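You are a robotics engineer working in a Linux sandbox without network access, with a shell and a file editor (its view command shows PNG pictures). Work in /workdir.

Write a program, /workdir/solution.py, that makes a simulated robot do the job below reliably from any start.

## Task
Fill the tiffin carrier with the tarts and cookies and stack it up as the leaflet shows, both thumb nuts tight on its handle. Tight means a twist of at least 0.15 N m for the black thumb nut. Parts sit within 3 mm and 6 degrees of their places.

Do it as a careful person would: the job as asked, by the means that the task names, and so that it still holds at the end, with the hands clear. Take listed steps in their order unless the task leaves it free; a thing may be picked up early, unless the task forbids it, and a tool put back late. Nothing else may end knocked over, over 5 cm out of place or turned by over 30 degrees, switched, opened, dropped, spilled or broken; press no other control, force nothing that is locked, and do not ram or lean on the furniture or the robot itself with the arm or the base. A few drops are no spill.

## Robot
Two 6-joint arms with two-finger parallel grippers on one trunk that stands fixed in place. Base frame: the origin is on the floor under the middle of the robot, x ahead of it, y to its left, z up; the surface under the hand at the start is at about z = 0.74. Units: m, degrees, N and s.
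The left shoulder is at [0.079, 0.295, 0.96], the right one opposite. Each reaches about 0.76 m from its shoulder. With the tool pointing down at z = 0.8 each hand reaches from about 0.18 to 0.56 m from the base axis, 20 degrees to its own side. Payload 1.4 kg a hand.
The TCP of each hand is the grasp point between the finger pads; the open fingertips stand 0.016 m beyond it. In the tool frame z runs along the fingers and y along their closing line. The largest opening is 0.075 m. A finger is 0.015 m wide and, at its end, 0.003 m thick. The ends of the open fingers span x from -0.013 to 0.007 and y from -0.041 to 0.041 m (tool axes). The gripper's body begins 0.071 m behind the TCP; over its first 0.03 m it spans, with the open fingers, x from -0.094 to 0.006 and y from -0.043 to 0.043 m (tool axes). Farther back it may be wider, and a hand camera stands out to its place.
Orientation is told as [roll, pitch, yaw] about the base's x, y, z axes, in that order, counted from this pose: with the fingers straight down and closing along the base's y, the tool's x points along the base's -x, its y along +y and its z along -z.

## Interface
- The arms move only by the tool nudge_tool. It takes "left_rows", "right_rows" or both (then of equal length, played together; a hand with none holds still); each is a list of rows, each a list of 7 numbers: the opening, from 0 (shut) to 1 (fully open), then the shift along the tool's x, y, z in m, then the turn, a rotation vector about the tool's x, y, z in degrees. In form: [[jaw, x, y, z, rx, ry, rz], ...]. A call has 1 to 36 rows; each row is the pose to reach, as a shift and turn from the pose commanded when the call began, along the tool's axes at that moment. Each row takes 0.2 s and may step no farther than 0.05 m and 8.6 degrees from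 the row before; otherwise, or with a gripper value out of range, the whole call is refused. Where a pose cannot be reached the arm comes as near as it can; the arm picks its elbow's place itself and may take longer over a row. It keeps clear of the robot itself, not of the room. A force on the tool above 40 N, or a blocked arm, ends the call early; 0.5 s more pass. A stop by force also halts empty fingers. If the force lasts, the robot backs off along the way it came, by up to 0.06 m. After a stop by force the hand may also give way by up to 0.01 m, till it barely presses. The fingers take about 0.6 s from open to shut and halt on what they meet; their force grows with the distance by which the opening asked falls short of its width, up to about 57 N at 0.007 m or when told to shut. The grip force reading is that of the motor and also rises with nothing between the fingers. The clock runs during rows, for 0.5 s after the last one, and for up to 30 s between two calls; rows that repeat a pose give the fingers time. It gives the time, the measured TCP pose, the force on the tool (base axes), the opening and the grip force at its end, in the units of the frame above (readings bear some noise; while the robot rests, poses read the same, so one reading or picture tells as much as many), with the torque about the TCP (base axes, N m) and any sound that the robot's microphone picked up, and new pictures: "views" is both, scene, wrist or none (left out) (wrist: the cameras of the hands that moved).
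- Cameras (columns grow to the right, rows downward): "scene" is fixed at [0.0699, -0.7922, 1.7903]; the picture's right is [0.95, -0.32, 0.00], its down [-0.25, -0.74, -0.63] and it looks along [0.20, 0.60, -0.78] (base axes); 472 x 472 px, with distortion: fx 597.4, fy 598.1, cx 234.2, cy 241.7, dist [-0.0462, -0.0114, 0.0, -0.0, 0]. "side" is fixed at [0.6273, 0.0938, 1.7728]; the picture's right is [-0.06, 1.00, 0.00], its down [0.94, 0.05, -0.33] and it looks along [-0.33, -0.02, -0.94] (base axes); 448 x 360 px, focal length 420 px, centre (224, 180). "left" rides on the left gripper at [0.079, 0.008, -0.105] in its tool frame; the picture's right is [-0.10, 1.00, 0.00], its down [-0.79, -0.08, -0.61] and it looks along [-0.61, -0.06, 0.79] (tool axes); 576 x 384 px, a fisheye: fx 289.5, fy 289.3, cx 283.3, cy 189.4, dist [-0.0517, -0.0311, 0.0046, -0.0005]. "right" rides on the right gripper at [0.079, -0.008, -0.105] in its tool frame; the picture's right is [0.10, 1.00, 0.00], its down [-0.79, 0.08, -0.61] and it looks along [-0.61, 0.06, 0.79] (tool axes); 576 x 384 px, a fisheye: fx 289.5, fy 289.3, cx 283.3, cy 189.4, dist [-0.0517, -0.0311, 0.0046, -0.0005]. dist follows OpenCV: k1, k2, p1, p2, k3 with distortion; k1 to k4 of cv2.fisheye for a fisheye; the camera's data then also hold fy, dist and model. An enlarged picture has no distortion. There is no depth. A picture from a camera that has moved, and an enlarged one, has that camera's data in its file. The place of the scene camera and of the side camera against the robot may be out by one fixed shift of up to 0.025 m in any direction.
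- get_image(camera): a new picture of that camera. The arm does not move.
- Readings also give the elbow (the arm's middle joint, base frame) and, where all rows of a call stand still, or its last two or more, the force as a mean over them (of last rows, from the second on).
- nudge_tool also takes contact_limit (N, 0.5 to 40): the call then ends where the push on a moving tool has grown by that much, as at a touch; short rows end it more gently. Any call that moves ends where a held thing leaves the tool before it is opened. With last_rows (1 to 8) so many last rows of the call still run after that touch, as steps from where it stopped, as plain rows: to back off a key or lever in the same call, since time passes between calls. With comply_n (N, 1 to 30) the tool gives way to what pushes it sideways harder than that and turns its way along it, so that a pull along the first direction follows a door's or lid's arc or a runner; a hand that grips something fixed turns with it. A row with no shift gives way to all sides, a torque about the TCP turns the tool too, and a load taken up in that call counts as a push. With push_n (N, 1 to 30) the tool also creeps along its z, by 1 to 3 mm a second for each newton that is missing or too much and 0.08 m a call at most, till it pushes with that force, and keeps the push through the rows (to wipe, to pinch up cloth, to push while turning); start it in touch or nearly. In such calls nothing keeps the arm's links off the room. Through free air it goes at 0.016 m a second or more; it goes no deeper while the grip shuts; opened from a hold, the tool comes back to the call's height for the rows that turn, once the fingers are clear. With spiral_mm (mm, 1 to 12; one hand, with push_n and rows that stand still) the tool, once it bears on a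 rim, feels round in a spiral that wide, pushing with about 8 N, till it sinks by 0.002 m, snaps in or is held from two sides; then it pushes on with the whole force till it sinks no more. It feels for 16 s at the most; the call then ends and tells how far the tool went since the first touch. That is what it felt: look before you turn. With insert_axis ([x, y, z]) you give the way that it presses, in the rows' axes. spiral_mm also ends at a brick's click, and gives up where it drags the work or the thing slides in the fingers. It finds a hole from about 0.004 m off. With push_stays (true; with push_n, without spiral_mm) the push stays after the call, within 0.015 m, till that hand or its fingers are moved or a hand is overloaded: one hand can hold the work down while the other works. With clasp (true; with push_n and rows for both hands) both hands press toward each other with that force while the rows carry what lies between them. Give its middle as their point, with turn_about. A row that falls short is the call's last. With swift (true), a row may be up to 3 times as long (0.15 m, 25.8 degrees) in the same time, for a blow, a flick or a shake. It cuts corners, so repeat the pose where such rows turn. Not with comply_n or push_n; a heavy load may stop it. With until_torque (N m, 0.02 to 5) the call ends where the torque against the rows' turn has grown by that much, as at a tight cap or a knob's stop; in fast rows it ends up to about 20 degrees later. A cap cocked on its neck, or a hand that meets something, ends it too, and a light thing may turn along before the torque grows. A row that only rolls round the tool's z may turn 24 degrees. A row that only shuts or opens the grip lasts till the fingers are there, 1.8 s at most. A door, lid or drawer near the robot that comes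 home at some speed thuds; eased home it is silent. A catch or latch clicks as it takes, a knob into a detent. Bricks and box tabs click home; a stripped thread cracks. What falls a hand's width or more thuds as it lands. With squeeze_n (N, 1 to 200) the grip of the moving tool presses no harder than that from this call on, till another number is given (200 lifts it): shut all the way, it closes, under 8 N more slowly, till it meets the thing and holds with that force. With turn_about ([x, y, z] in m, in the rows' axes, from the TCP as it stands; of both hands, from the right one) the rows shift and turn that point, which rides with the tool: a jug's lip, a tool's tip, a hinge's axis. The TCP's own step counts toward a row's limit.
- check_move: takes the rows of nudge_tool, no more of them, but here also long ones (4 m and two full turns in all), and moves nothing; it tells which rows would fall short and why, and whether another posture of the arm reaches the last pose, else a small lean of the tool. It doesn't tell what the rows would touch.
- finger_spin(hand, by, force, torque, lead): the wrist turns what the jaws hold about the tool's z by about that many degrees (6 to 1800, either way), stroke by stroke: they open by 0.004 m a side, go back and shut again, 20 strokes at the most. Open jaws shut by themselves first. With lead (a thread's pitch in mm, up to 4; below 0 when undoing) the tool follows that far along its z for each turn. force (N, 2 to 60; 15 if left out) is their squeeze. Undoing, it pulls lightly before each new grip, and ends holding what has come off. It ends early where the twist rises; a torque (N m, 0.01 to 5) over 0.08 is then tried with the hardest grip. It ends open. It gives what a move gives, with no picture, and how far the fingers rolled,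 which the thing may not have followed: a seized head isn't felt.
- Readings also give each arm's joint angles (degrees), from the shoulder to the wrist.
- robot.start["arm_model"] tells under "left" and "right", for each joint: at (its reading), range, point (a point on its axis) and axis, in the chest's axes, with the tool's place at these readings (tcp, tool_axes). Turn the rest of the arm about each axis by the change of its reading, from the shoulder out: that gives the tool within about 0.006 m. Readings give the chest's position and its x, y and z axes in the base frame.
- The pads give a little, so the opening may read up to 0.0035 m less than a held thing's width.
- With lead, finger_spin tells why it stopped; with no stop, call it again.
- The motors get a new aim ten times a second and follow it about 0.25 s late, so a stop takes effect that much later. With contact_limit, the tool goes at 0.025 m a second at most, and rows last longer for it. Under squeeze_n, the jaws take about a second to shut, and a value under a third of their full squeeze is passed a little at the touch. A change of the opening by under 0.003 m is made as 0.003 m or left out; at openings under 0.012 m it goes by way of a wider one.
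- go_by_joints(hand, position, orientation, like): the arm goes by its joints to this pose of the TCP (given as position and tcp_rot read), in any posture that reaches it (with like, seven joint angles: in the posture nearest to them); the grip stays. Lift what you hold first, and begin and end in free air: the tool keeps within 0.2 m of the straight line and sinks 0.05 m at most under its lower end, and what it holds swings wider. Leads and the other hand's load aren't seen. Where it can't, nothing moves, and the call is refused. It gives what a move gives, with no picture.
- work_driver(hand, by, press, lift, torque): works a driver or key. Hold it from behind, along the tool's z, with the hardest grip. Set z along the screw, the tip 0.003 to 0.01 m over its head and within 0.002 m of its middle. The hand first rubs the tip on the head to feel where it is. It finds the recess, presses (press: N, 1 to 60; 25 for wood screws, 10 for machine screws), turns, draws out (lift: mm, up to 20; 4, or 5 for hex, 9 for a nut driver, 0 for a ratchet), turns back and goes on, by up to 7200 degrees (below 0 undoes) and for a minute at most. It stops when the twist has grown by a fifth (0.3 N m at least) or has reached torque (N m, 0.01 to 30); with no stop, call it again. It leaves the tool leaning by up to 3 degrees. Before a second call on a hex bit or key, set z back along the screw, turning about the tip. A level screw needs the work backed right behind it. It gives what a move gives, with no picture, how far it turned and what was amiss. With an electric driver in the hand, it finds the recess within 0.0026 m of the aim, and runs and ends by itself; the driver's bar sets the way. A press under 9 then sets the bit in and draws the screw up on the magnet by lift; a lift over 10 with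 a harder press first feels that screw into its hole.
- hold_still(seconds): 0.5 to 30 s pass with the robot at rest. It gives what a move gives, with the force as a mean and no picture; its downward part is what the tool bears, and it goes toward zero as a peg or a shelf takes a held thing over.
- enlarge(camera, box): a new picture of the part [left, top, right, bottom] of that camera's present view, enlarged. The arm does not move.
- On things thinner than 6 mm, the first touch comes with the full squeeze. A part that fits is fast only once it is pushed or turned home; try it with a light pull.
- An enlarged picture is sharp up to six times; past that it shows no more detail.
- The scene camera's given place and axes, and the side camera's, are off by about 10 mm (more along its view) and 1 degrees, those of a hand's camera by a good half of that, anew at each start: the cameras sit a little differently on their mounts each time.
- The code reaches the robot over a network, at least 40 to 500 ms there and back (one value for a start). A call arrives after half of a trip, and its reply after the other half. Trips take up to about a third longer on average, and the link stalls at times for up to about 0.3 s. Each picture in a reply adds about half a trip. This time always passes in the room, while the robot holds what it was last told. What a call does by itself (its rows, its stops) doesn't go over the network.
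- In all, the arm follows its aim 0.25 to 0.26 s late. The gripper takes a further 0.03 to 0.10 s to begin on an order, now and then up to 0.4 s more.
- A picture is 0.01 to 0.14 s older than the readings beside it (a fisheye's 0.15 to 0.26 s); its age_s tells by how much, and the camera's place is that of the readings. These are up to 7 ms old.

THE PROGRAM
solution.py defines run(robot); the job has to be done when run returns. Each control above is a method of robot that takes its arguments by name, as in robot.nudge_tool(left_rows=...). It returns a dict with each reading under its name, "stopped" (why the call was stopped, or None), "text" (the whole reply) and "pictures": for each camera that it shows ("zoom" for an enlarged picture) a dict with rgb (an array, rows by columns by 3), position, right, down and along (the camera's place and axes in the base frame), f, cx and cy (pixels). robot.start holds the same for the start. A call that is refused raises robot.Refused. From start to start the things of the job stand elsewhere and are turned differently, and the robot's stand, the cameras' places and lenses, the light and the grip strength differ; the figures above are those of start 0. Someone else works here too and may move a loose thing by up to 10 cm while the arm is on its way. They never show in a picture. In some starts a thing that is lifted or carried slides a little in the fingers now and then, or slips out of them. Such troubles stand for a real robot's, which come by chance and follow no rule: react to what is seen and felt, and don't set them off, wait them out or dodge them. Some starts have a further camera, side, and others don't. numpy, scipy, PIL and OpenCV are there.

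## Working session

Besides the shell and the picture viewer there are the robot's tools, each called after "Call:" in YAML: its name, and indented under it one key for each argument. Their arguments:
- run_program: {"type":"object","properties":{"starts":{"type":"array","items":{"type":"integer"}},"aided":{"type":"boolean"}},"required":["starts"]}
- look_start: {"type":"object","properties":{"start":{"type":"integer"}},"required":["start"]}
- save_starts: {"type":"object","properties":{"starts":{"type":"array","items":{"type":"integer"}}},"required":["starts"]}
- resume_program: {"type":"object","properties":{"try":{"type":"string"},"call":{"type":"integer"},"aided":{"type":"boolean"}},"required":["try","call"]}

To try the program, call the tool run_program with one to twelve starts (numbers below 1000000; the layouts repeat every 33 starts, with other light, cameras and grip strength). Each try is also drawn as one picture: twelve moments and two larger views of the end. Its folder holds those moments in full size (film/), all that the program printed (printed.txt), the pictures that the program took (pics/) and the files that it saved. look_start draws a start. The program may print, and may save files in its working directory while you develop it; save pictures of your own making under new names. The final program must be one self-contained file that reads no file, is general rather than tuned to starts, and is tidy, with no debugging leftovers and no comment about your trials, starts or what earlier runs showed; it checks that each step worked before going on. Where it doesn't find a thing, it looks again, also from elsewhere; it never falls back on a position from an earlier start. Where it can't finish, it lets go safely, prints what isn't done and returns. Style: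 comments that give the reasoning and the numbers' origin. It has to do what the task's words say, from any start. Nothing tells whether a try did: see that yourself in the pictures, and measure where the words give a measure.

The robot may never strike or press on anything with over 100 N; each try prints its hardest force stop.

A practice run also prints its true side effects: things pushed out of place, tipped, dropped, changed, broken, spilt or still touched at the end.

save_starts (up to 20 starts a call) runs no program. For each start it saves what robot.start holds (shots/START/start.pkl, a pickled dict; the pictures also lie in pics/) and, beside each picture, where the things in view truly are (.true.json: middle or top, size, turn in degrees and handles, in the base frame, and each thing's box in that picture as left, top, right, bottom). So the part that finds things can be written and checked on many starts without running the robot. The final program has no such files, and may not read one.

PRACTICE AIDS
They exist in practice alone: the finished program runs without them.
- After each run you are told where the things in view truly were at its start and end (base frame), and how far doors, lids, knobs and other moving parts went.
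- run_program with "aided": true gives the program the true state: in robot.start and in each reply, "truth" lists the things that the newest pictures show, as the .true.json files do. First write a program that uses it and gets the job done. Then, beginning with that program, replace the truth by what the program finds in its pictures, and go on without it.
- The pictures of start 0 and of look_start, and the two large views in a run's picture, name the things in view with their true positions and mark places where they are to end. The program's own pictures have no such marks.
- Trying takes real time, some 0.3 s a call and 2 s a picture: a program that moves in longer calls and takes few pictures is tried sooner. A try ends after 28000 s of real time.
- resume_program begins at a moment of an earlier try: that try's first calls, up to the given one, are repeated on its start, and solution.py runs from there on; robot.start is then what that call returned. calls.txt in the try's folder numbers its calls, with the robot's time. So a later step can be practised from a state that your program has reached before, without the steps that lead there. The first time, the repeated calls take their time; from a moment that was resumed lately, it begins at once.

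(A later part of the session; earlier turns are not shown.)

```bash
cd /workdir; cat src/d_arm.py src/e_grasp.py
```

```text
# ---------------------------------------------------------------------------------------------
# The arms.
# ---------------------------------------------------------------------------------------------
JOINTS = [0, 1, 3, 4, 5, 6]  # the third of the seven readings is no joint on this arm
BENT_ELBOW = 20.0  # the elbow reads 14 degrees when straight; near that it is slow to answer
FRICTION = np.array([0.2, 0.3, 0.22, 0.22, 0.22, 0.22])  # degrees that each joint trails its aim by, as read
# A sway of the aims that dies away leaves each joint in the middle of that band; with these signs the
# joints' sways mostly cancel at the fingers.
SHAKE = np.outer([0.5, -0.5, 0.4, -0.35, 0.3, -0.25, 0.2, -0.1, 0], [1, 1, -1, 1, 1, 1])


class Kinematics:
    """A waist, three parallel pitch joints, a wrist swing and a roll; the last two axes meet."""

    def __init__(self, model, chest):
        self.at = np.array(model["at"], float)[JOINTS]
        self.limits = np.array(model["range"], float)[JOINTS]
        self.limits[2, 0] = BENT_ELBOW
        self.points = points = np.array(model["point"], float)[JOINTS] + chest
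        self.axes = unit(np.array(model["axis"], float)[JOINTS])
        self.home = shift(*(np.array(model["tcp"]) + chest))
        self.home[:3, :3] = Rotation.from_matrix(np.array(model["tool_axes"]).T).as_matrix()
        self.waist = points[0]
        wrist = points[5] + self.axes[5] * ((points[4] - points[5]) @ self.axes[5])
        self.wrist = apply(inv(self.home), wrist)
        out = np.cross(self.axes[1], UP)
        shoulder, elbow, bend, end = (complex((p - self.waist) @ out, p[2]) for p in (*points[1:4], wrist))
        self.shoulder, self.links = shoulder, (abs(elbow - shoulder), abs(bend - elbow), abs(end - bend))
        self.signs = np.sign([self.axes[0, 2], -1, 1, 1, self.axes[4] @ out, -self.axes[5, 2]])
        self.zero = np.zeros(6)
        self.zero = self.solve(self.home) - self.at

    def forward(self, angles):
        T = np.eye(4)
        for point, axis, angle in zip(self.points, self.axes, angles - self.at):
            joint = turn(*axis * angle)
            joint[:3, 3] = point - joint[:3, :3] @ point
            T = T @ joint
        return T @ self.home

    def solve(self, T):
        """The joint angles, elbow up, for one tool pose or many; out of reach the arm is straight."""
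        x, y, fingers = T[..., :3, 0], T[..., :3, 1], T[..., :3, 2]
        wrist = T[..., :3, :3] @ self.wrist + T[..., :3, 3]
        level = (wrist - self.waist) * [1, 1, 0]
        out = unit(level)
        left = np.cross(UP, out)
        swing_axis = unit(np.cross(fingers, left))
        pitch = np.arctan2(fingers[..., 2], dot(fingers, out))  # the last link points the way the fingers do
        upper, fore, last = self.links
        reach = norm(level) + 1j * wrist[..., 2] - last * np.exp(1j * pitch) - self.shoulder
        elbow = np.arccos(np.clip((abs(reach) ** 2 - upper ** 2 - fore ** 2) / (2 * upper * fore), -1, 1))
        rise = np.angle(reach) + np.arctan2(fore * np.sin(elbow), upper + fore * np.cos(elbow))
        angles = [np.arctan2(out[..., 1], out[..., 0]), rise, elbow, rise - elbow - pitch,
                  np.arcsin(dot(fingers, left)), np.arctan2(dot(y, swing_axis), -dot(x, swing_axis))]
        return np.degrees(np.stack(angles, -1)) * self.signs - self.zero


class Arm:
    """One arm with its gripper and its camera. Its poses are true ones, as far as it is calibrated."""

    def __init__(self, robot, side):
        self.robot, self.side = robot, side
        self.kin = Kinematics(robot.start["arm_model"][side], np.array(robot.start["chest position"]))
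        self.load = self.held = None  # the part in the hand, and its pose in the tool frame
        self.grasp = self.origin = None  # how it was taken, and from where
        self.take(robot.start)
        self.opening = OPEN
        self.lead = np.zeros(6)  # how far each joint's aim is ahead of the joint
        self.snags = []  # postures that it could not get to
        self.lens = View(robot.start["pictures"][side], np.eye(4))
        self.mount = self.told_mount = inv(self.read) @ reported_camera(robot.start["pictures"][side])
        self.set_errors(np.zeros(9))

    def set_errors(self, errors):
        """Six errors of the joints' readings, and the error of the tool's place in the start posture."""
        self.errors = errors
        self.offset = shift(*(errors[6:] + pos(self.kin.home) - pos(self.kin.forward(self.kin.at + errors[:6]))))

    def find_mount(self, pictures):
        """The camera sits up to a centimetre off its told place; the fingers' outline in its pictures tells how."""
        sides = [FINGER_CORNERS * [1, s, 1] + [0, s * self.width / 2, 0] for s in SIDES]
        lines = [line(corners[a], corners[b]) for corners in sides for a, b in FINGER_EDGES]
        outline = tuple(np.concatenate(part) for part in zip(*lines))
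        seen = [(View(picture, self.told_mount), outline) for picture in pictures]
        eye, still = pos(self.told_mount), np.eye(4)
        steps = steps_around(seen[0][0], TIP, 15 * MM, 15 * MM, MM)
        spread = np.array([5 * MM] * 3 + [0.35] * 3)
        tries = [refine(shift(*d[:3]), seen, still, spread, eye, (2, 2, 1.4, 1, 1, 0.7, 0.7))
                 for d, _ in search(still, seen, eye, steps, 0.7 * MM)]
        self.mount = inv(max(tries, key=lambda t: t[1])[0]) @ self.told_mount

    def take(self, reply):
        self.read = shift(*reply[self.side + "_position"]) @ TOOL_DOWN
        self.read[:3, :3] = Rotation.from_euler("xyz", reply[self.side + "_tcp_rot"], degrees=True).as_matrix() @ self.read[:3, :3]
        self.width = reply[self.side + "_grip_width"]
        self.reply = reply
        self.take_angles(self.kin.solve(self.read))

    def take_angles(self, angles):
        self.angles = angles
        if self.load:
            self.load.T = self.T @ self.held

    def pose_at(self, angles):
        return self.offset @ self.kin.forward(angles + self.errors[:6])

    def angles_for(self, T):
        return self.kin.solve(inv(self.offset) @ T) - self.errors[:6]

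    @property
    def T(self):
        return self.pose_at(self.angles)

    def spare(self, T):
        """Degrees that each joint has to spare at T (one pose or many); those of a nearly straight elbow count for less."""
        angles = self.angles_for(T)
        return np.minimum((angles - self.kin.limits[:, 0]) * [1, 1, 0.6, 1, 1, 1], self.kin.limits[:, 1] - angles)

    def margin(self, T):
        return self.spare(T).min(-1)

    def within_reach(self, T, margin=8.0):
        """T, moved to or from the waist as far as shoulder and elbow need for this margin, and turned as far as the wrist does."""
        out = unit((pos(T) - self.kin.waist) * [1, 1, 0])
        poses = np.array([shift(*out * d) @ T for d in sorted(span(0.15, 0.005), key=abs)])
        angles = self.angles_for(poses[np.minimum(self.spare(poses)[:, 1:3].min(1), margin).argmax()])
        return self.pose_at(np.clip(angles, *(self.kin.limits + [margin, -margin]).T))

    def call(self, name, **arguments):
        reply = getattr(self.robot, name)(**arguments)
        self.take(reply)
        return reply

    def play(self, steps, **options):
        """Play rows, given as poses relative to the tool; tells whether they ran to their end."""
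        rows = [[self.opening / OPEN, *pos(S), *Rotation.from_matrix(S[:3, :3]).as_rotvec(degrees=True)] for S in steps]
        reply = self.call("nudge_tool", **{self.side + "_rows": np.round(rows, 6).tolist()}, **options)
        if self.load and "left the tool" in (reply["stopped"] or ""):
            raise Lost("the %s slipped in the fingers" % self.load.name)
        return not reply["stopped"]

    def follow(self, path, pace=0.03, rest=1, shake=False, **options):
        """Go through the poses at up to pace (m) a row, setting out and arriving gently.

        Rows are reckoned from the measured pose, so whatever the soft joints fell short by is made up.
        """
        path = [self.T, *path]
        gaps = [gap(a, b) for a, b in zip(path, path[1:])]
        rows = np.cumsum([0] + [max(norm(d[:3]) / pace, norm(d[3:]) / 7, 1e-6) for d in gaps])
        count = math.ceil(rows[-1] + min(2.4, 2 * rows[-1]))
        strides = [min(1, 0.3 * (k + 1), 0.3 * (count - k)) for k in range(count)]
        angles = self.angles
        push = np.clip(abs(self.angles_for(path[-1]) - angles) / FRICTION - 1, 0, 1)  # small moves would overshoot
        aims = [self.kin.forward(angles + self.lead)]
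        for at in np.cumsum(strides) / sum(strides) * rows[-1]:
            i = min(np.searchsorted(rows, at) - 1, len(gaps) - 1)
            before, angles = angles, self.angles_for(nudged(path[i], gaps[i] * (at - rows[i]) / (rows[i + 1] - rows[i])))
            # A joint that turns back stays put until its aim has crossed the band of its friction.
            self.lead = np.clip(self.lead + push * (angles - before), -FRICTION, FRICTION)
            aims.append(self.kin.forward(angles + self.lead))
        if shake:
            aims += [self.kin.forward(angles + sway) for sway in SHAKE]
        aims += aims[-1:] * rest
        done = all(self.play([inv(aims[i]) @ T for T in aims[i + 1:i + 37]], **options) for i in range(0, len(aims) - 1, 36))
        self.lead = np.zeros(6) if shake else np.clip(self.lead + angles - self.angles, -FRICTION, FRICTION)
        return done

    def settle(self, T, within=0.5 * MM, tries=4):
        """Close the last millimetres to T, which friction and sag leave."""
        for _ in range(tries):
            d = gap(self.T @ shift(*TIP), T @ shift(*TIP))
            if norm(d[:3]) < within and norm(d[3:]) < 0.5:
                break
            self.follow([T], rest=0, shake=True)
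            self.confirm(T, 9 * MM)

    def confirm(self, T, within):
        """Make sure that the hand has got to T; going on against what stopped it would only press harder."""
        if norm(pos(self.T) - pos(T)) > within:
            self.snags.append(self.angles_for(T))
            raise Failed("the %s hand fell short of its goal" % self.side)

    def play_poses(self, start, poses, **options):
        """Move the aim as from start through the poses; unlike follow, this keeps up any push that is on."""
        aims = [self.kin.forward(angles) for angles in self.angles_for(np.array([start, *poses]))]
        return self.play([inv(aims[0]) @ T for T in aims[1:]], **options)

    def press(self, depth):
        """Lower the aim by depth, so that the hand bears on what it meets; a depth below 0 takes that back."""
        self.play_poses(self.T, [raised(self.T, -depth * k / 4) for k in range(1, 5)])

    def grip(self, opening, **options):
        self.opening = opening
        self.play([np.eye(4)] * 3, **options)

    def holds(self):
        """Whether the part keeps the shut fingers apart; they give, and so does a pastry."""
        return 0.4 * self.grasp.width < self.width < self.grasp.width + 3 * MM

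    def picture(self):
        return self.robot.get_image(camera=self.side)["pictures"][self.side]

    def look(self, around):
        """A view from this hand's camera, enlarged to the points around.

        A picture is older than the readings beside it, so it is taken again if the arm was still creeping.
        """
        self.lens.T = self.T @ self.mount
        u = np.clip(self.lens.project(around), 0, self.lens.size - 1)
        middle, half = (u.min(0) + u.max(0)) / 2, max(np.ptp(u, axis=0).max() / 2, 40)
        box = np.r_[np.maximum(middle - half, 0), np.minimum(middle + half, self.lens.size)].astype(int).tolist()
        for _ in range(4):
            before, view = pos(self.T), self.view_of(self.robot.enlarge(camera=self.side, box=box)["pictures"]["zoom"], self.width)
            self.take_angles(view.angles)
            if norm(pos(self.T) - before) < 0.6 * MM:
                break
        return view

    def view_of(self, picture, opening):
        angles = self.kin.solve(reported_camera(picture) @ inv(self.told_mount))
        T = self.pose_at(angles)
        view = View(picture, T @ self.mount)
        view.arm, view.angles = self, angles
        for piece in Gripper.at(opening).seen:
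            view.block(apply(T, piece))
        return view


# ---------------------------------------------------------------------------------------------
# Grasps, and how well an arm can make them.
# ---------------------------------------------------------------------------------------------
class Grasp:
    """The tool's pose in a part's frame, with the pads' point depth (mm) behind the tips at point (mm)."""

    def __init__(self, point, yaw, tilt, depth, width, spare, roll=0.0, cost=0.0):
        self.T = tool(np.array(point) * MM, yaw, tilt, roll) @ shift(z=depth * MM - TIP[2])
        self.width, self.opening = width * MM, min(OPEN, (width + spare) * MM)
        self.parting = (width + spare / 2) * MM  # enough to let go
        self.cost = cost


def righting(z, width):
    """Grasps from every side, for a small part that lies on its side or on its head."""
    return [Grasp((0, 0, z), 0, tilt, depth, width, 12, cost=cost)
            for tilt in range(-180, 180, 5) if abs(tilt - 15) > 35 for depth, cost in ((5.5, 1), (3.5, 2.5))]


def stretching(z, width):
    """Shallow grasps with the flattest hand whose camera stays off the table, for a small part at the end of the reach."""
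    return [Grasp(turn(z=yaw)[:3, :3] @ [-short, 0, z + higher], yaw, tilt, depth, width, 12, cost=cost) for yaw in (-5, 0, 5)
            for tilt, depth, higher, short, cost in ((50, 4, 0, 0, 6), (53, 3, 1, 0, 12), (55, 2, 3, 0, 18), (55, 1, 3, 2.5, 26),
                                                     (55, 1, 3, 5, 38))]


TILTS = (0, 10, 20, 26, 32, 37, 42, 47)  # at 55 degrees the camera is down on the table
BACK_TILTS = (-30, -20, -10)  # the other way, the fingers' roots are down on it at 37
GRASPS = {
    # The bare base is light enough to be carried by the top of a rod.
    "base": [Grasp((ROD_X / MM, 0, 105), yaw, tilt, 5, 6, 22, cost=abs(abs(yaw) - 90) / 45)
             for yaw in (-135, -110, -90, -70, 70, 90, 110, 135, 180) for tilt in TILTS],
    # A tier is pinched by a divider, clear of the crossing one, with the tips' lower corner 1 mm over the floor.
    "tier": [Grasp(turn(z=yaw)[:3, :3] @ [along, 0, 5 + 5.5 * math.sin(math.radians(tilt))], yaw, tilt, 0, 3, 16)
             for yaw in (0, 90) for tilt in TILTS for along in (-15, 19) if along < 0 or tilt >= 20]
            # Its wall gives a worse hold, but one that can be had farther off.
            + [Grasp(turn(z=yaw)[:3, :3] @ [0, 54.5 * side, 24], yaw, tilt, 4, 3, 16, cost=tilt / 6)
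               for yaw in range(-60, 61, 15) for side in SIDES for tilt in (40, 47, 52, 57)],
    "lid": [Grasp((0, 0, 19.5), yaw, tilt, 7, 19.6, 16) for yaw in range(0, 180, 15) for tilt in TILTS],
    "handle": [Grasp((0, 0, 47), 90, tilt, 10, 57.6, 16) for tilt in TILTS]
              + [Grasp((0, 0, 49.5), 0, tilt, 8, 18, 16, cost=0.5) for tilt in TILTS],
    "nut": [Grasp((0, 0, 12), 0, tilt, 6, 23.7, 14) for tilt in BACK_TILTS + TILTS] + stretching(12.5, 23.7) + righting(11.5, 23.7),
    # A pastry is held by the rim of its cup. The cup's wall leans by 8 degrees, so the hand may, too.
    "pastry": [Grasp((0, 0, 13.4), 0, tilt, 5.5, 29.4, 12, roll, cost=abs(roll) / 20 + 2 * (tilt < -20))
               for tilt in BACK_TILTS + TILTS for roll in (-8, 0, 8)] + stretching(13.4, 29.4) + righting(12, 29.4),
}
# A pastry keeps a dent from about 7 N on. A set squeeze is passed at the touch; measured, that is least near 1.8 N.
SQUEEZE = {"nut": 30, "pastry": 1.8}  # any other part gets 200 N, which lifts the limit
ROUND = np.array([turn(z=yaw) for yaw in range(0, 360, 15)])
SYMMETRIES = {kind: ROUND if kind in ("nut", "pastry") else ROUND[::12] for kind in SHAPES}
SLIMMEST = tool([0, 0, 0], 0, 20)[2, :3]  # the tool's direction along which the fingers taper evenly
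# The robot's own body with the margin that check_move keeps: the beam, and a column under each shoulder.
BODY = np.concatenate([np.c_[centres, np.full(len(centres), radius)] for centres, radius in (
    (grid([0.155], span(0.55, 0.01), np.linspace(0.807, 0.84, 4)), 0.01),
    (grid(np.arange(0.03, 0.15, 0.02), span(0.56, 0.02), [0.835]), 0.015),
    (grid([0.06], [-0.3, 0.3], np.arange(0.85, 1.06, 0.03)), 0.055))])


def near_balls(balls, point, reach=0.27):
    return balls[(norm(balls[:, :3] - point) < reach) & (balls[:, 2] + balls[:, 3] > point[2] - 0.03)]


def in_sight(eye, point, balls):
    """Whether nothing but a tier's wall or a low neighbour stands between the eye and a point."""
    balls = balls[(balls[:, 2] > point[2] + 0.025) | (norm(balls[:, :3] - point) > 0.08)]
    way = point - eye
    along = np.clip((balls[:, :3] - eye) @ way / (way @ way), 0, 1)
    return (norm(balls[:, :3] - eye - along[:, None] * way) > balls[:, 3] + along * 0.012).all()


def slant_cost(poses):
    """On the carrier a small part is steered by a look down on it, which fails as the camera's line of sight flattens."""
    return (np.maximum(np.degrees(np.arccos(poses[:, 2, :3] @ unit(CAMERA))) - 55, 0) / 7) ** 2


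def best_pose(arm, poses, opening, balls, lift, extra=0.0, watched=None, most=np.inf):
    """The cost and the index of the cheapest of these tool poses; the cost grows as room, reach and sight run out.

    The hand comes down from lift above, and has to see the point watched, or else what lies between its fingers.
    Poses that cost more than most are passed over.
    """
    hand = Gripper.at(opening)
    above = hand.lowest(poses) > TABLE
    if not above.any():
        return np.inf, None
    high = lifted(poses, lift)
    angles, high_angles, margin = arm.angles_for(poses), arm.angles_for(high), np.minimum(arm.margin(poses), arm.margin(high))
    costs = extra + (np.maximum(16 - margin, 0) / 12) ** 2 + ((angles[:, 4] - 90) / 45) ** 2 + (angles[:, 5] / 130) ** 2
    # Under some 35 degrees of bend the elbow creeps, and the hand is a centimetre from where it is read.
    costs += (np.maximum(46 - np.minimum(angles, high_angles)[:, 2], 0) / 5.5) ** 2
    costs += 2 * (1 - poses[:, 2, :3] @ SLIMMEST) + 0.4 * np.minimum(abs(angles - arm.angles).max(1) / 40, 1)
    costs += sum(30 * (np.minimum(abs(angles - snag), abs(high_angles - snag)).max(1) < 8) for snag in arm.snags)
    costs[(margin < 0) | ~above] = np.inf
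    best = np.inf, None
    for i in np.argsort(costs):
        if costs[i] >= most:
            break
        T, room = poses[i], hand.clearance(poses[i], balls)
        if T[0, 3] < BEAM_FACE + 0.22:  # on its way down the camera has to get past the beam
            room = min(room, *(hand.clearance(lifted(T, h), BODY) for h in (0.025, 0.05, 0.075, 0.1)))
        cost = costs[i] + (max(7 * MM - room, 0) / (2.5 * MM)) ** 2 + 40 * (room < -MM)  # grazing is the last resort
        if room > -3 * MM and cost < most:
            # Only the fingertips are steered by eye, so what stands farther from them gets twice the berth.
            beyond = balls[(norm(balls[:, :3] - pos(T)) > 0.05) & (balls[:, 0] > BEAM_FACE)]
            cost += (max(14 * MM - hand.clearance(T, beyond), 0) / (5 * MM)) ** 2
            point = pos(T) if watched is None else watched
            cost += 6 * sum(not in_sight(pos(lifted(T, h) @ arm.mount), point, balls) for h in (min(lift, 0.045), 0.0))
            if cost < most:
                best, most = (cost, i), cost
    return best
```

```bash
cd /workdir; cat src/g_room.py src/h_plan.py src/l_run.py
```

```text
# ---------------------------------------------------------------------------------------------
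# What stands where, and the ways through it.
# ---------------------------------------------------------------------------------------------
# Where the left hand looks from (point, yaw, tilt); the right one mirrors it. Together they show each
# place within reach at least twice, over the height of the finished carrier, from postures of all kinds.
LOOKOUTS = (((0.24, 0.28, 0.96), 0, 0), ((0.25, 0.07, 0.96), -10, 0), ((0.28, 0.2, 0.96), 0, -15), ((0.40, 0.10, 0.96), 30, 5),
            ((0.48, 0.08, 1.0), -40, 25), ((0.40, 0.35, 0.96), -60, 0), ((0.48, 0.28, 1.02), 0, 20), ((0.48, 0.36, 0.96), 55, 15))
REST = (0.2, 0.47, 0.97), 50, 0
LARGE = (*TIERS, "lid", "handle")
KINDS = {name: "tier" if name in TIERS else name for name in LARGE}
# Where each part's underside comes to lie, above the base's.
LEVELS = {name: z * MM for name, z in zip((*LARGE, "nut"), (8, 38, 68, 97.6, 105.3, 112))}
SURE = 0.2  # a small part's doubt stays under this unless it lies oddly


class Room:
    def __init__(self, robot):
        self.arms = [Arm(robot, side) for side in ("left", "right")]
        self.carrier = None  # the base with all that is stacked on it
        self.stacked = []  # the names of those parts
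        self.filling = []  # the poses, in the carrier's frame, of the pastries in the open tier
        self.loose = []
        self.mirages = []  # places where a small part seemed to be, and a close look showed none
        self.clutter, self.board, self.bare = np.zeros((0, 4)), None, None

    def other(self, arm):
        return self.arms[1 - self.arms.index(arm)]

    def things(self, but=None):
        filling = [Thing("filling", "pastry", self.carrier.T @ T) for T in self.filling]
        return [t for t in (self.carrier, *self.loose, *filling) if t and t is not but]

    def balls(self, but=None):
        return np.concatenate([BODY, self.clutter] + [t.balls() for t in self.things(but)])

    def neighbours(self, thing, view):
        """The things that may hide a piece of this one in the view."""
        sight = line(view.eye, thing.middle)[0]
        return [t for t in self.things(thing) if norm(sight - t.middle).min() < t.shape.radius + thing.shape.radius]

    def in_carrier(self, thing):
        return thing is not self.carrier and norm((thing.middle - pos(self.carrier.T))[:2]) < 50 * MM

    def floor_under(self, thing):
        if self.in_carrier(thing) and self.stacked and self.stacked[-1] in TIERS:
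            return self.carrier.T[2, 3] + LEVELS[self.stacked[-1]] + TIER_FLOOR
        return TABLE + BOARD_HEIGHT * self.board[cell_of(thing.middle)]

    @staticmethod
    def own_pose(arm, point, yaw, tilt):
        side = 1 if arm.side == "left" else -1
        return tool(np.multiply(point, [1, side, 1]), yaw * side, tilt)

    def way_to(self, arm, goal, opening, berth):
        """Three legs of poses: straight up, across by the joints at the least height that is clear, and straight down."""
        start, load, balls = arm.T, arm.load, self.balls(arm.load)
        balls[len(BODY):, 3] += berth
        hands = {Gripper.at(arm.width), Gripper.at(arm.width if load else opening)}

        def clear(T):
            if any(hand.lowest(T) < TABLE + 0.02 or hand.clearance(T, near_balls(balls, pos(T))) < 0.012 for hand in hands):
                return False
            if not load:
                return True
            there = load.at(T @ arm.held)
            under, own = balls[norm(balls[:, :2] - there.middle[:2]) < load.shape.radius + 0.015 + berth], there.balls()
            return (under[:, 2] + under[:, 3]).max(initial=TABLE) + 0.012 < (own[:, 2] - own[:, 3]).min()

        for height in np.arange(min(start[2, 3], goal[2, 3]), 1.1, 0.015):
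            up, down = ([arm.within_reach(lifted(T, h), min(arm.margin(T) + h / 0.01, 8))
                         for h in np.arange(0, max(height - T[2, 3], 0) + 0.01, 0.015)] for T in (start, goal))
            a, b = arm.angles_for(up[-1]), arm.angles_for(down[-1])
            across = [arm.pose_at(angles) for angles in np.linspace(a, b, 2 + int(abs(b - a).max() / 2.5))]
            if all(map(clear, across)):
                return up[1:], across[1:], down[-2::-1]

    def route(self, arm, goal, opening):
        """Go to goal leg by leg, since the arm cuts corners. It sags on the way, so things get 12 mm more berth if they can."""
        legs = self.way_to(arm, goal, opening, 0.012) or self.way_to(arm, goal, opening, 0.0)
        if not legs:
            raise Failed("there is no clear way for the %s hand" % arm.side)
        for k, leg in enumerate(legs):
            last = not any(legs[k + 1:])
            if leg and not arm.follow(leg[:-1] + [goal] if last else leg, rest=0, shake=last):
                raise Failed("the %s hand was stopped on its way: %s" % (arm.side, arm.reply["stopped"]))
            arm.opening = opening  # the fingers spread only once they are up

    def go(self, arm, goal, opening=None):
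        """Go to goal with the other hand out of the way, and have the fingers at this opening there."""
        self.park(self.other(arm))
        d, opening = gap(arm.T, goal), opening or arm.opening
        if norm(d[:3]) < 0.012 and norm(d[3:]) < 10:
            arm.opening = opening
            arm.follow([goal], rest=0, shake=True)
        else:
            self.route(arm, goal, opening)
        arm.confirm(goal, 0.02)

    def park(self, arm):
        rest = self.own_pose(arm, *REST)
        if norm(pos(rest) - pos(arm.T)) > 0.03:
            self.route(arm, rest, arm.opening)

    def tour(self, sway):
        """A picture from each lookout; sway shifts them all, for another look."""
        pictures = []
        for arm in self.arms:
            for point, yaw, tilt in LOOKOUTS:
                self.go(arm, arm.within_reach(self.own_pose(arm, np.add(point, [0, 0.04 * sway, 0]), yaw + 20 * sway, tilt)), OPEN)
                pictures.append((arm, arm.picture()))
        return pictures

    def first_survey(self):
        """Calibrate the cameras and the arms, and find everything."""
        pictures = []
        for sway in (0, 1, -1):
            pictures += self.tour(sway)
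            for arm in self.arms:
                arm.find_mount([picture for owner, picture in pictures if owner is arm])
                arm.set_errors(np.zeros(9))
            views = [arm.view_of(picture, OPEN) for arm, picture in pictures]
            align_views(self.arms, views)
            found = find_things(views, ("base", *LARGE))
            if sum(not t.small for t in found) == 6:
                break
        sure = [t for t in found if t.doubt < SURE]
        if not any(t.name == "base" for t in sure):
            raise Failed("the carrier's base is not to be seen")
        adjust(self.arms, views, sure)
        self.carrier = next(t for t in found if t.name == "base")
        self.clutter, self.board, self.bare = find_clutter(views, sure)
        self.take_stock([t for t in found if t is not self.carrier])

    def survey(self, sway):
        """Find again all that stands on the table."""
        views = [arm.view_of(picture, OPEN) for arm, picture in self.tour(sway)]
        top = LEVELS[(*LARGE, "nut")[min(len(self.stacked), 3)]]
        for carrier in find_again(self.carrier, top, views):
            self.carrier.T = min(carrier.T @ SYMMETRIES["base"], key=lambda T: norm(gap(T, self.carrier.T)[3:]))
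        self.take_stock(find_things(views, [name for name in LARGE if name not in self.stacked], [self.carrier]))

    def take_stock(self, found):
        for thing in found:
            if thing.small:
                thing.T = flat([*pos(thing.T)[:2], self.floor_under(thing)])
                thing.doubt += any(norm(thing.middle[:2] - xy) < 0.01 for xy in self.mirages)
        # The carrier may hide a part from the lookouts, so one that was there is kept in mind till a close look rules it out.
        for known in self.loose:
            again = any(norm(t.middle - known.middle) < 0.02 if known.small else t.name == known.name for t in found)
            if known.doubt <= SURE and not again and not self.in_carrier(known):
                known.doubt = SURE
                found.append(known)
        self.loose = found


# ---------------------------------------------------------------------------------------------
# Choosing the arm, the grasp and, where one move will not do, a place on the table in between.
# ---------------------------------------------------------------------------------------------
HOVER, CLOSE = 45 * MM, 14 * MM  # the heights over a grasp from which the part is looked at
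MIDDLE = np.array([0.41, 0.0])  # here both hands reach well from many sides
# A small part let go at up to 24 degrees falls upright. One that stood on its head is laid on its side first.
LEANS = {0: 0, 12: 0.7, 24: 3, 82: 25, 88: 26, 94: 28, 100: 34}
# The places of the pastries: in the middle of each of a tier's four compartments, 31.5 mm from its axis.
COMPARTMENTS = [shift(a * 22.3 * MM, b * 22.3 * MM, TIER_FLOOR) for a in SIDES for b in SIDES]


class Move:
    """An arm takes a part that stands at the pose start and sets it at end."""

    def __init__(self, cost=np.inf, arm=None, grasp=None, start=None, end=None):
        self.cost, self.arm, self.grasp, self.start, self.end = cost, arm, grasp, start, end


class Planner(Room):
    def on_carrier(self, thing, T):
        """Whether T is a small part's place in a tier or on a rod."""
        return thing.small and norm((pos(T) - pos(self.carrier.T))[:2]) < ROD_X + 5 * MM

    def opening_for(self, thing, grasp):
        return grasp.parting if self.on_carrier(thing, thing.T) else grasp.opening

    def takes(self, thing, T):
        """All the ways to take the thing at pose T, the cheapest first."""
        starts, moves, inside = T @ SYMMETRIES[thing.kind], [], self.on_carrier(thing, T)
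        balls = self.balls(thing)
        balls = near_balls(balls, pos(T)) if thing.small else balls
        for arm in self.arms:
            for grasp in GRASPS[thing.kind]:
                poses, opening = starts @ grasp.T, self.opening_for(thing.at(T), grasp)
                cost, i = best_pose(arm, poses, opening, balls, HOVER, grasp.cost + (slant_cost(poses) if inside else 0))
                if i is not None:
                    moves.append(Move(cost, arm, grasp, starts[i]))
        return sorted(moves, key=lambda move: move.cost)

    def best_move(self, thing, takes, ends, rise, extra=0.0):
        """The cheapest move to one of the poses ends, to which the thing comes down from rise above."""
        balls, inside, best = near_balls(self.balls(thing), pos(ends[0]), 0.33), self.on_carrier(thing, ends[0]), Move()
        for take in takes:
            if take.cost >= best.cost:
                break
            poses = ends @ take.grasp.T
            costs = extra + (slant_cost(poses) if inside else 0)
            cost, i = best_pose(take.arm, poses, take.grasp.parting, balls, rise, costs, most=best.cost - take.cost)
            if i is not None:
                best = Move(take.cost + cost, take.arm, take.grasp, take.start, ends[i])
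        return best

    def free_places(self, thing, yaws, count):
        """Rows of cost and pose for places on the bare table with room for the thing, the nearest to the middle first."""
        free = self.bare & ~footprint([t for t in self.things(thing) if not self.in_carrier(t)], 0)
        room = cv2.distanceTransform(free.astype(np.uint8), cv2.DIST_L2, 5) * CELL
        spots, rows = GROUND[::4, ::4][room[::4, ::4] > 0.03], []
        for yaw, cost in yaws.items():
            balls = moved_balls(turn(z=yaw), thing.shape.balls[::3])
            spare = (room[cell_of(spots[:, None] + balls[:, :2])] - balls[:, 3]).min(1)
            costs = cost + (norm(spots - MIDDLE) / 0.08) ** 2 + (np.maximum(0.035 - spare, 0) / 0.015) ** 2
            rows += [(c, flat([*xy, TABLE], yaw)) for c, xy in zip(costs[spare > 0.012], spots[spare > 0.012])]
        chosen = []
        for cost, T in sorted(rows, key=lambda row: row[0]):
            if len(chosen) < count and all(norm(gap(T, other) * [25, 25, 0, 0, 0, 0.04]) > 1 for _, other in chosen):
                chosen.append((cost, T))
        return chosen

    def move_aside(self, thing, takes, ends=None, rise=0.0):
        """The best move to the table, costed with the move from there to one of the poses ends, if these are given."""
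        poses, extra, best = SYMMETRIES[thing.kind], 0.0, Move()
        if thing.small:
            leaning = [resting(thing.at(turn(y=s * a) @ shift(*-thing.shape.middle)), 0).T for a in LEANS for s in SIDES]
            poses, extra = np.concatenate([ROUND @ T for T in leaning]), np.repeat(list(LEANS.values()), 2 * len(ROUND))
        yaws = dict.fromkeys([0] if thing.small else range(0, 180, 30), 0.0)
        for cost, place in self.free_places(thing, yaws, 5 if thing.small else 8):
            move = self.best_move(thing, takes, place @ poses, HOVER, extra)
            if move.cost < best.cost:
                move.cost += 0.1 * cost
                if ends is not None:
                    move.cost += self.best_move(thing, self.takes(thing, place), ends, rise).cost
                best = min(best, move, key=lambda m: m.cost)
        return best

    def viewpoints(self, point):
        """Arms and poses from which to look steeply down on a point: the best, then others from other sides."""
        # The point is to lie midway between the fingertips and the picture's far edge, 18 degrees off the fingers' way.
        sight = turn(y=-18)[:3, 2]
        poses = np.concatenate([shift(*point) @ ROUND @ tool([0, 0, 0], 0, tilt) @ shift(*-(CAMERA + distance * sight))
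                                for distance in (0.17, 0.21, 0.25) for tilt in (-10, *TILTS)])
        balls, eyes = near_balls(self.balls(), point, 0.4), poses[:, :3, :3] @ CAMERA + poses[:, :3, 3] - point
        extra = 8 * (1 - unit(eyes)[:, 2]) + 10 * norm(eyes)
        while True:
            (_, i), arm = min(((best_pose(arm, poses, OPEN, balls, 0.0, extra, point), arm) for arm in self.arms), key=lambda o: o[0][0])
            if i is None:
                return
            yield arm, poses[i]
            extra[poses[:, :3, 1] @ poses[i, :3, 1] > 0.7] = np.inf


# ---------------------------------------------------------------------------------------------
# The whole job, and getting over setbacks.
# ---------------------------------------------------------------------------------------------
SETBACKS = 7  # a step is given up after so many


class Job(Fastener):
    def open_steps(self):
        """The leaflet's steps that are still to do, each in words and as a piece of work toward it."""
        steps = [(self.carrier, "finding the parts", self.first_survey), (self.seated, "setting the base ready", self.seat_base)]
        for k, name in enumerate(LARGE):
            steps.append((name in self.stacked, "the %s" % (name + " tier" if name in TIERS else name), partial(self.stack, name)))
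            if name in TIERS:
                steps.append((self.filled > k, "the four %s pastries" % PASTRIES[k], partial(self.fill, PASTRIES[k])))
        steps += [(len(self.nuts) == 2, "putting on the nuts", self.start_nut), (self.tight, "tightening the nuts", self.fasten)]
        return [(words, work) for done, words, work in steps if not done]

    def empty_hands(self):
        for arm in self.arms:
            if arm.load:
                arm.grip(0)  # time for the fingers to close if the part has gone
                if not arm.holds():
                    self.loose, arm.load = [t for t in self.loose if t is not arm.load], None
            if arm.opening == 0 and not arm.load:
                arm.grip(min(arm.width + 9 * MM, OPEN))
        for arm in self.arms:
            if arm.load:
                self.check_load(arm, arm.look(arm.load.corners(15 * MM)))
                move = self.move_aside(arm.load, [Move(0.0, arm, arm.grasp)])
                self.put_down(arm, move.end if move.arm else arm.origin)

    def recover(self, sway):
        """Set down what is held and find out how things stand, on the table and on the carrier."""
        self.empty_hands()
        if not self.carrier:
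            return
        self.survey(sway)
        for name in LARGE[len(self.stacked):][:1]:
            # The part that is due and isn't on the table may have slid down the rods.
            if self.filled >= min(len(self.stacked), 3) and all(t.name != name for t in self.loose):
                self.check_stacked(self.go_to_see(raised(self.carrier.T, LEVELS[name] + 0.01)), name)
        if self.stacked and self.stacked[-1] in TIERS:
            self.review()
        if "handle" in self.stacked:
            for owner in self.arms:
                self.nuts.setdefault(owner, ROD_TOP - 8 * MM)
                if not self.look_at_nut(self.go_to_see(self.nut_of(owner).T), owner):
                    del self.nuts[owner]

    def go_to_see(self, T):
        for arm, pose in self.viewpoints(pos(T)):
            self.go(arm, pose, OPEN)
            return arm
        raise Failed("no hand can get a view of the carrier")

    def do(self, troubles):
        """Work through the steps; troubles are the errors that count as a setback."""
        setbacks, sound = {}, True
        while self.open_steps():
            words, work = self.open_steps()[0]
            try:
                if sound:
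                    work()
                else:
                    self.recover(sway=setbacks.get(words, 1) % 3 - 1)
                sound = True
            except troubles as trouble:
                print("Setback with %s: %s." % (words, trouble))
                setbacks[words], sound = setbacks.get(words, 0) + 1, False
                if setbacks[words] > SETBACKS:
                    return

    def withdraw(self, troubles):
        for action in [self.empty_hands] * 3 + [partial(self.park, arm) for arm in self.arms]:
            try:
                action()
            except troubles as trouble:
                print("Setback in withdrawing: %s." % trouble)


def run(robot):
    job, troubles = Job(robot), (Failed, robot.Refused)
    job.do(troubles)
    job.withdraw(troubles)
    undone = [words for words, _ in job.open_steps()]
    print("Not done: %s." % ", ".join(undone) if undone else "The carrier is filled and stacked, and both nuts are tight.")
```

```bash
cd /workdir; cat src/k_nuts.py; cat dev/hook1.py dev/x15.py
```

```text
# ---------------------------------------------------------------------------------------------
# The nuts. Each hand turns the nut on its own side, in strokes about the rod with the fingers
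# tilted, so that the hand passes over the handle and stays in its own half.
# ---------------------------------------------------------------------------------------------
NUT_OPENING = 32 * MM
NUT_SEAT = shift(ROD_X, 0, LEVELS["nut"])
STROKE_STEP = 7.5
PITCH = 1 * MM  # as measured: six turns take a nut from the top of the thread to its seat
# Twists as read (N m). A free nut reads 0.05, for the joints' friction, give or take 0.025. A light grip of 12 N
# slips at 0.15, before the carrier would turn along. Tight is the task's 0.15 beyond free, and as much again to be safe.
LIGHT, HARD, SNUG, TIGHT = 12, 45, 0.125, 0.31


def stroke_table():
    """For each tilt, the tool's poses round a nut, clockwise, and which of them clear the handle and the other hand."""
    shape = stack_on(stack_on(SHAPES["base"], "lid", shift(z=LEVELS["lid"])), "handle", shift(z=LEVELS["handle"]))
    balls, hand, table = shape.balls[norm(shape.balls[:, :2] - [ROD_X, 0]) > 13 * MM], Gripper.at(NUT_OPENING), {}
    for tilt in (35, 42, 50, 60):
        poses = np.array([Grasp((0, 0, 12), yaw, tilt, 6.5, 0, 0).T for yaw in np.arange(360, 0, -STROKE_STEP)])
        table[tilt] = poses, np.array([hand.clearance(T, balls) > 3 * MM and apply(T, hand.corners)[:, 0].min() > 6 * MM
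                                       for T in NUT_SEAT @ poses])
    return table


STROKES = stroke_table()


def own_end(arm, T):
    """The carrier's pose T, turned by half if need be, so that this arm's rod is on its x axis."""
    return T if (T[1, 0] > 0) == (arm.side == "left") else T @ turn(z=180)


def best_stroke(arm, T):
    """The tool's poses, in the nut's frame, along the best stroke on a carrier at T; and its length in degrees."""
    best = 0, []
    for tilt, (poses, clear) in STROKES.items():
        world = own_end(arm, T) @ NUT_SEAT @ poses
        run = []
        for pose, ok in zip(poses, clear & (np.minimum(arm.margin(world), arm.margin(raised(world, 0.025))) > 6)):
            run = run + [pose] if ok else []
            # Past 100 degrees a stroke gains little, and a steep hand sees and feels better than a flat one.
            worth = min(STROKE_STEP * (len(run) - 1), 100) * (1 - tilt / 100)
            if worth > best[0]:
                best = worth, run
    return best[1]


class Fastener(Stacker):
    def __init__(self, robot):
        super().__init__(robot)
        self.nuts = {}  # for each arm, the height of its nut on the rod
        self.seated = self.tight = False

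    def awkwardness(self, T):
        """How hard the work is on a base at T: it grows with the reach of the farther arm, and as the nuts' strokes get short."""
        reach = max(norm((pos(T) - arm.kin.waist)[:2]) for arm in self.arms)
        stroke = STROKE_STEP * (min(len(best_stroke(arm, T)) for arm in self.arms) - 1)
        return (max(reach - 0.47, 0) / 0.03) ** 2 + (max(80 - stroke, 0) / 10) ** 2

    def move_to_seat(self, ignored=()):
        """The move of the base that makes up best for its trouble, were the ignored things not there."""
        base, loose = self.carrier, self.loose
        self.loose = [t for t in loose if t not in ignored]
        takes, best = self.takes(base, base.T), Move(self.awkwardness(base.T) - 4)
        for cost, place in self.free_places(base, {90 + d: (d / 15) ** 2 for d in span(30, 5)}, 12):
            move = self.best_move(base, takes, place @ SYMMETRIES["base"], HOVER)
            move.cost = self.awkwardness(place) + 0.4 * (move.cost + cost)
            best = min(best, move, key=lambda m: m.cost)
        self.loose = loose
        return best

    def seat_base(self):
        """Far off, the hands would work flat and at full stretch, and they can't turn a nut that lies behind the handle.

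        So such a base is first set nearer and crosswise. If the handle lies there, that is moved out of the way.
        """
        handle = self.choose("handle")
        move, better = self.move_to_seat(), self.move_to_seat([handle])
        if better.arm and better.cost < move.cost - 3:
            self.loose.append(self.carrier.at(better.end))
            aside = self.move_aside(handle, self.takes(handle, handle.T))
            self.loose.pop()
            if aside.cost < 15:
                self.pick(handle, aside)
                self.put_down(aside.arm, aside.end)
                move = self.move_to_seat()
        if move.arm:
            self.pick(self.carrier, move)
            self.put_down(move.arm, move.end)
            if not self.look_at_part(move.arm, self.carrier):
                raise Lost("the base is not where it was set down")
        self.seated = True

    def nut_of(self, arm):
        return Thing("nut", "nut", own_end(arm, self.carrier.T) @ shift(ROD_X, 0, self.nuts[arm]))

    def things(self, but=None):
        return super().things(but) + [self.nut_of(arm) for arm in self.nuts]

    def start_nut(self):
        """Slip a nut over a free rod, down to where the thread begins."""
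        seats = {arm: inv(self.carrier.T) @ own_end(arm, self.carrier.T) @ NUT_SEAT for arm in self.arms if arm not in self.nuts}
        arm, place = self.fetch("nut", list(seats.values()), ROD_TOP - LEVELS["nut"] + BERTH)
        owner, thing = min(seats, key=lambda a: norm(pos(seats[a]) - pos(place))), arm.load
        self.thread(arm, place)
        self.let_go(arm)
        self.loose.remove(thing)
        self.nuts[owner] = ROD_TOP - 8 * MM  # it slides on so far
        if not self.look_at_nut(arm, owner) or self.nuts[owner] > ROD_TOP - 3 * MM:
            del self.nuts[owner]
            raise Lost("the nut did not stay on its rod")

    def look_at_nut(self, arm, owner):
        """Measure how high the owner's nut is on its rod, and tell whether it is there at all."""
        view = self.look_at_carrier(arm, self.nut_of(owner))
        nut = self.nut_of(owner)
        seen = refit(nut, view, [0.4, 0.4, 3, 0.3, 0.3, 0.3], grid([0], [0], span(8 * MM, 0.5 * MM), [0], [0], [0]), [self.carrier])
        self.nuts[owner] = (inv(self.carrier.T) @ nut.T)[2, 3]
        return seen

    def stroke_poses(self, arm, most):
        """The middle part, most degrees long at the most, of the best stroke on this arm's nut."""
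        run = best_stroke(arm, self.carrier.T)
        if len(run) < 3:
            raise Failed("the %s hand cannot turn its nut" % arm.side)
        count = min(len(run), 1 + round(most / STROKE_STEP))
        return [self.nut_of(arm).T @ T for T in run[(len(run) - count) // 2:][:count]]

    def straddle(self, arm, most, part):
        """Set the open fingers about the arm's nut, this part of the way along a stroke, and give the stroke."""
        def entry():
            poses = self.stroke_poses(arm, most)
            return poses[int(part * len(poses))]

        d = gap(arm.T, entry())
        if norm(d[:3]) > 8 * MM or norm(d[3:]) > 12:
            self.route(arm, raised(entry(), 25 * MM), NUT_OPENING)
            self.look_at_nut(arm, arm)
            arm.follow([entry()], pace=0.008, rest=0, shake=True)
        if not self.look_at_nut(arm, arm):
            raise Failed("the nut is not to be seen on its rod")
        arm.follow([entry()], pace=0.008, rest=0, shake=True)
        arm.settle(entry(), within=0.8 * MM, tries=2)
        return self.stroke_poses(arm, most)

    @staticmethod
    def twist(arm):
        return arm.reply[arm.side + "_ft_torque"][2]

    def run_down(self):
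        """Spin the nuts down with a light grip till they are snug.

        One nut seated well ahead of the other would tip the lid up at the other rod, so the higher one goes next.
        A hand waits halfway along its stroke; at the end nearer the robot it would be in the other arm's way.
        """
        last_turns = dict.fromkeys(self.arms, 0.0)  # made where the seat seems less than a turn away
        for _ in range(60):
            arm = max((arm for arm in self.arms if last_turns[arm] < 2), key=self.nuts.get, default=None)
            if not arm:
                return
            poses = self.straddle(arm, 100, 0.5)
            half = len(poses) // 2
            turns, free_turns = STROKE_STEP * (len(poses) - 1) / 360, (self.nuts[arm] - LEVELS["nut"]) / PITCH - 0.8
            for _ in range(np.clip(int(free_turns / turns), 1, 4)):
                arm.play_poses(poses[half], poses[half - 1::-1])
                arm.opening = 0
                arm.play_poses(poses[0], poses + poses[-1:] * 2, squeeze_n=LIGHT)
                if free_turns < 0:
                    last_turns[arm] += 2 if self.twist(arm) > SNUG else turns
                arm.opening = NUT_OPENING
                arm.play_poses(poses[-1], poses[:half - 1:-1])
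                self.nuts[arm] -= turns * PITCH
        raise Failed("the nuts do not go down their threads")

    def hold_nut(self, arm):
        """Take hold of the arm's nut at the beginning of a short stroke, and give the stroke."""
        poses = self.straddle(arm, 55, 0)
        arm.grip(0, squeeze_n=LIGHT)
        if abs(arm.width - 22.5 * MM) > 3 * MM:
            raise Failed("the %s hand did not close on its nut" % arm.side)
        return poses

    def wrench(self, arm, poses):
        """Turn the held nut step by step along the stroke, let go of it, and tell whether it came tight."""
        arm.grip(0, squeeze_n=HARD)
        for k in range(1, len(poses)):
            arm.play_poses(poses[k - 1], [poses[k]] * 3)
            tight = self.twist(arm) > TIGHT
            if tight:
                break
        arm.play_poses(poses[k], [poses[k - 1]] * 2)  # the wrist is wound up by more than this step
        arm.opening = NUT_OPENING
        arm.play_poses(poses[k - 1], poses[k - 1:k] * 2 + poses[k - 1::-1])
        return tight

    def tighten(self):
        """Tighten each nut while the other hand holds the carrier by the other; then try the first one again."""
        strokes = {arm: self.hold_nut(arm) for arm in self.arms}
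        for arm in (*self.arms, self.arms[0]):
            for _ in range(8):
                tight = self.wrench(arm, strokes[arm])
                strokes[arm] = self.hold_nut(arm)
                if tight:
                    break
            else:
                raise Failed("the %s nut does not come tight" % arm.side)
        for arm in self.arms:
            arm.grip(NUT_OPENING)
            arm.follow([raised(arm.T, 25 * MM)], pace=0.01)

    def fasten(self):
        for arm in self.arms:
            self.park(arm)
        self.run_down()
        self.tighten()
        self.tight = True
# ---- development only: logging and checkpoints ----
import os, glob, builtins
VERBOSE = False
RESUME = None
LOG = open('log.txt', 'w')
def log(*a): builtins.print(*a, file=LOG); LOG.flush()
_print = builtins.print
def print(*a, **k): log(*a)
def f1(x): return ' '.join('%.1f' % v for v in np.ravel(x))
CUR = {}
def make(robot):
    if RESUME:
        J, n, start = pickle.load(open(RESUME, 'rb')); spy = Spy(robot, start, n)
        for a in J.arms: a.robot = spy; a.take(robot.start)
    else:
        J = Job(Spy(robot))
    CUR['J'] = J; return J
def checkpoint(J):
    spy = J.arms[0].robot; keep = [(a.robot, a.reply) for a in J.arms]
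    for a in J.arms: a.robot = None; a.reply = None
    try: open('ck_%04d.pkl' % spy.n, 'wb').write(dumps((J, spy.n, spy.start)))
    finally:
        for a, (r, q) in zip(J.arms, keep): a.robot = r; a.reply = q
import io, sys, types
_mod = types.ModuleType('sol'); sys.modules['sol'] = _mod
for _k, _c in list(globals().items()):
    if isinstance(_c, type) and _c.__module__ == Thing.__module__ and _k != 'Thing': _c.__module__ = 'sol'; setattr(_mod, _k, _c)
Thing.__module__ = 'sol'; _mod.Thing = Thing
dumps = pickle.dumps
def N(): return CUR['J'].arms[0].robot.n
_fit = fit
def fit(thing, views, spread, others=(), steps=None, blur=0.7 * MM):
    T, s = _fit(thing, views, spread, others, steps, blur); CUR['fit'] = T, s; return T, s
_refit = refit
def refit(thing, view, spread, steps, others=()):
    T0 = thing.T; ok = _refit(thing, view, spread, steps, others); T, s = CUR['fit']
    log('   %d fit %s %.2f d %s%s' % (N(), thing.name, s, f1(d6(T0, T)), '' if ok else '  FAILED'))
    tr = CUR['J'].arms[0].robot.last.get('truth'); C = CUR['J'].carrier
    if tr and thing.kind == 'pastry':
        tr = tr['things'] if isinstance(tr, dict) else tr
        base = [t for t in tr if 'base' in t['name']]; m = apply(T, [0, 0, .0107])
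        if base: CUR['base'] = np.array(base[0]['centre']) - [0, 0, .063]
        if 'base' in CUR and norm(m[:2] - pos(C.T)[:2]) < .07:
            e = min(((m - pos(C.T)) - (np.array(t['centre']) - CUR['base']) for t in tr), key=norm); w = unit(m - view.eye)
            log('        vs truth %s along %.1f' % (f1(e * 1000), e @ w * 1000))
    view.drawn = getattr(view, 'drawn', []) + [thing.at(T)]
    overlay(view, view.drawn[-3:], '%04d' % N())
    return ok
_examine = examine
def examine(thing, view, others=()):
    t0 = time.time(); r = _examine(thing, view, others); overlay(view, [r[0]], '%04d' % N())
    d = dict(view.__dict__, arm=types.SimpleNamespace(table_tint=view.arm.table_tint), edge_maps={}, log=None, drawn=[])
    open('e_%04d_%d.pkl' % (N(), len(glob.glob('e_%04d*' % N()))), 'wb').write(dumps((thing, d, others, r)))
    log('   %d examine %s doubt %.2f -> %s lean %.0f score %.2f lead %.2f d %s (%.1fs)' % (N(), thing.name, thing.doubt, r[0].name, lean(r[0].T), r[1], r[2], f1((r[0].middle - thing.middle) * 1000), time.time() - t0)); return r
def wrap_method(cls, name, before=None, after=None):
    f = getattr(cls, name)
    def g(s, *a, **k):
        if before: before(s, *a, **k)
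        t0 = time.time(); r = f(s, *a, **k); CUR['dt'] = time.time() - t0
        if after: after(s, r, *a, **k)
        return r
    setattr(cls, name, g)
_follow = Arm.follow
def follow(a, path, *p, **k):
    r = _follow(a, path, *p, **k); d = d6(path[-1] @ shift(*TIP), a.T @ shift(*TIP))
    CALLS.write('      follow %s off %s\n' % ('shake' if k.get('shake') else '', f1(d))); return r
Arm.follow = follow
def yt(T): return 'yaw %.0f tilt %.0f' % (heading(np.cross(T[:3, 1], UP)), math.degrees(math.atan2(T[:3, 2] @ unit(np.cross(T[:3, 1], UP)), -T[2, 2])))
wrap_method(Handler, 'pick', lambda s, t, m: log(' %d pick %s at %s lean %.0f %s cost %.1f %s -> %s' % (N(), t.name, f1(pos(t.T) * 1000), lean(t.T), m.arm.side, m.cost, yt(m.start @ m.grasp.T), m.end is not None and '%s lean %.0f %s' % (f1(pos(m.end) * 1000), lean(m.end), yt(m.end @ m.grasp.T)))))
wrap_method(Arm, 'grip', None, lambda a, r, o, *p, **k: log('   %d grip %.1f -> %.1f F %.1f' % (N(), o * 1000, a.width * 1000, a.reply[a.side + '_grip_force'])))
wrap_method(Handler, 'refit_load', None, lambda s, r, a, v, *p, **k: log('      in hand', f1(d6(inv(a.grasp.T), a.held))))
wrap_method(Stacker, 'misses', None, lambda s, r, t, p: log('      misses', f1(r * 1000)))
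def inside_truth(J):
    tr = J.arms[0].robot.last.get('truth')
    if not tr: return ''
    tr = tr['things'] if isinstance(tr, dict) else tr
    base = [t for t in tr if 'base' in t['name']]
    if not base: return 'no base of %d' % len(tr)
    B = inv(flat(base[0]['centre'], base[0]['yaw'])); P = [apply(B, t['centre']) * 1000 for t in tr if 'tart' in t['name'] or 'cookie' in t['name']]
    return 'TRUE base %s %s offs %s' % (base[0]['centre'][:2], base[0]['yaw'], f1([norm(abs(p[:2]) - 22.3) for p in P if norm(p[:2]) < 55]))
wrap_method(Fastener, 'look_at_nut', None, lambda s, r, a, o: log('      nut %s %.2f carrier %s %s' % (o.side, s.nuts[o] * 1000, f1(p6(s.carrier.T)), inside_truth(s))))
wrap_method(Stacker, 'look_at_work', None, lambda s, r, a: a.load.kind != 'pastry' and log('      ', inside_truth(s)))
wrap_method(Job, 'stroke_poses', None, lambda s, r, a, m: CUR.__setitem__('stroke', '%s %s .. %s' % (a.side, yt(r[0]), yt(r[-1]))))
wrap_method(Job, 'straddle', None, lambda s, r, a, *m: log('    stroke', CUR['stroke']))
_tw = Job.twist
def twist(arm): r = _tw(arm); log('      twist %s %.3f w %.1f %s F %s' % (arm.side, r, arm.width * 1000, yt(arm.T), f1(arm.reply[arm.side + '_ft_force']))); return r
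Job.twist = staticmethod(twist)
wrap_method(Room, 'take_stock', None, lambda s, r, f: log(' stock', f1(p6(s.carrier.T)[[0, 1, 5]]), '; '.join('%s %s %.2f' % (t.name, f1(pos(t.T) * 1000), t.doubt) for t in s.loose)))
wrap_method(Handler, 'let_go', lambda s, a: a.load.kind == 'pastry' and s.in_carrier(a.load) and log('      SET %s %s %s' % (a.load.name, f1(pos(inv(s.carrier.T) @ a.load.T) * 1000), yt(a.T))))
wrap_method(Job, 'put_in', None, lambda s, r, *a: s.filling and log('      AFTER', f1(pos(s.filling[-1]) * 1000)))
for _n in ('put_in', 'stack', 'review', 'start_nut', 'run_down', 'seat_base', 'first_survey', 'recover', 'tighten'):
    wrap_method(Job, _n, (lambda n: lambda s, *a, **k: (checkpoint(s) if n != 'first_survey' else 0, log('=====', n, [x for x in a if isinstance(x, str)], N())))(_n))
wrap_method(Job, 'review', None, lambda s, r, *a: log('   filling', ' | '.join(f1(pos(T) * 1000) for T in s.filling), ' off:', ' | '.join(f1(pos(inv(s.carrier.T) @ t.T) * 1000) for t in s.loose if s.in_carrier(t))))
def print(*a, **k):
    log(*a)
    if str(a[0]).startswith(('Setback', 'Not done', 'The carrier')): _print(N(), *a)
def run(robot):
    job, troubles = make(robot), (Failed, robot.Refused)
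    if globals().get('BEFORE'): BEFORE(job)
    job.do(troubles)
    job.withdraw(troubles)
    undone = [words for words, _ in job.open_steps()]
    print("Not done: %s." % ", ".join(undone) if undone else "The carrier is filled and stacked, and both nuts are tight.")
```

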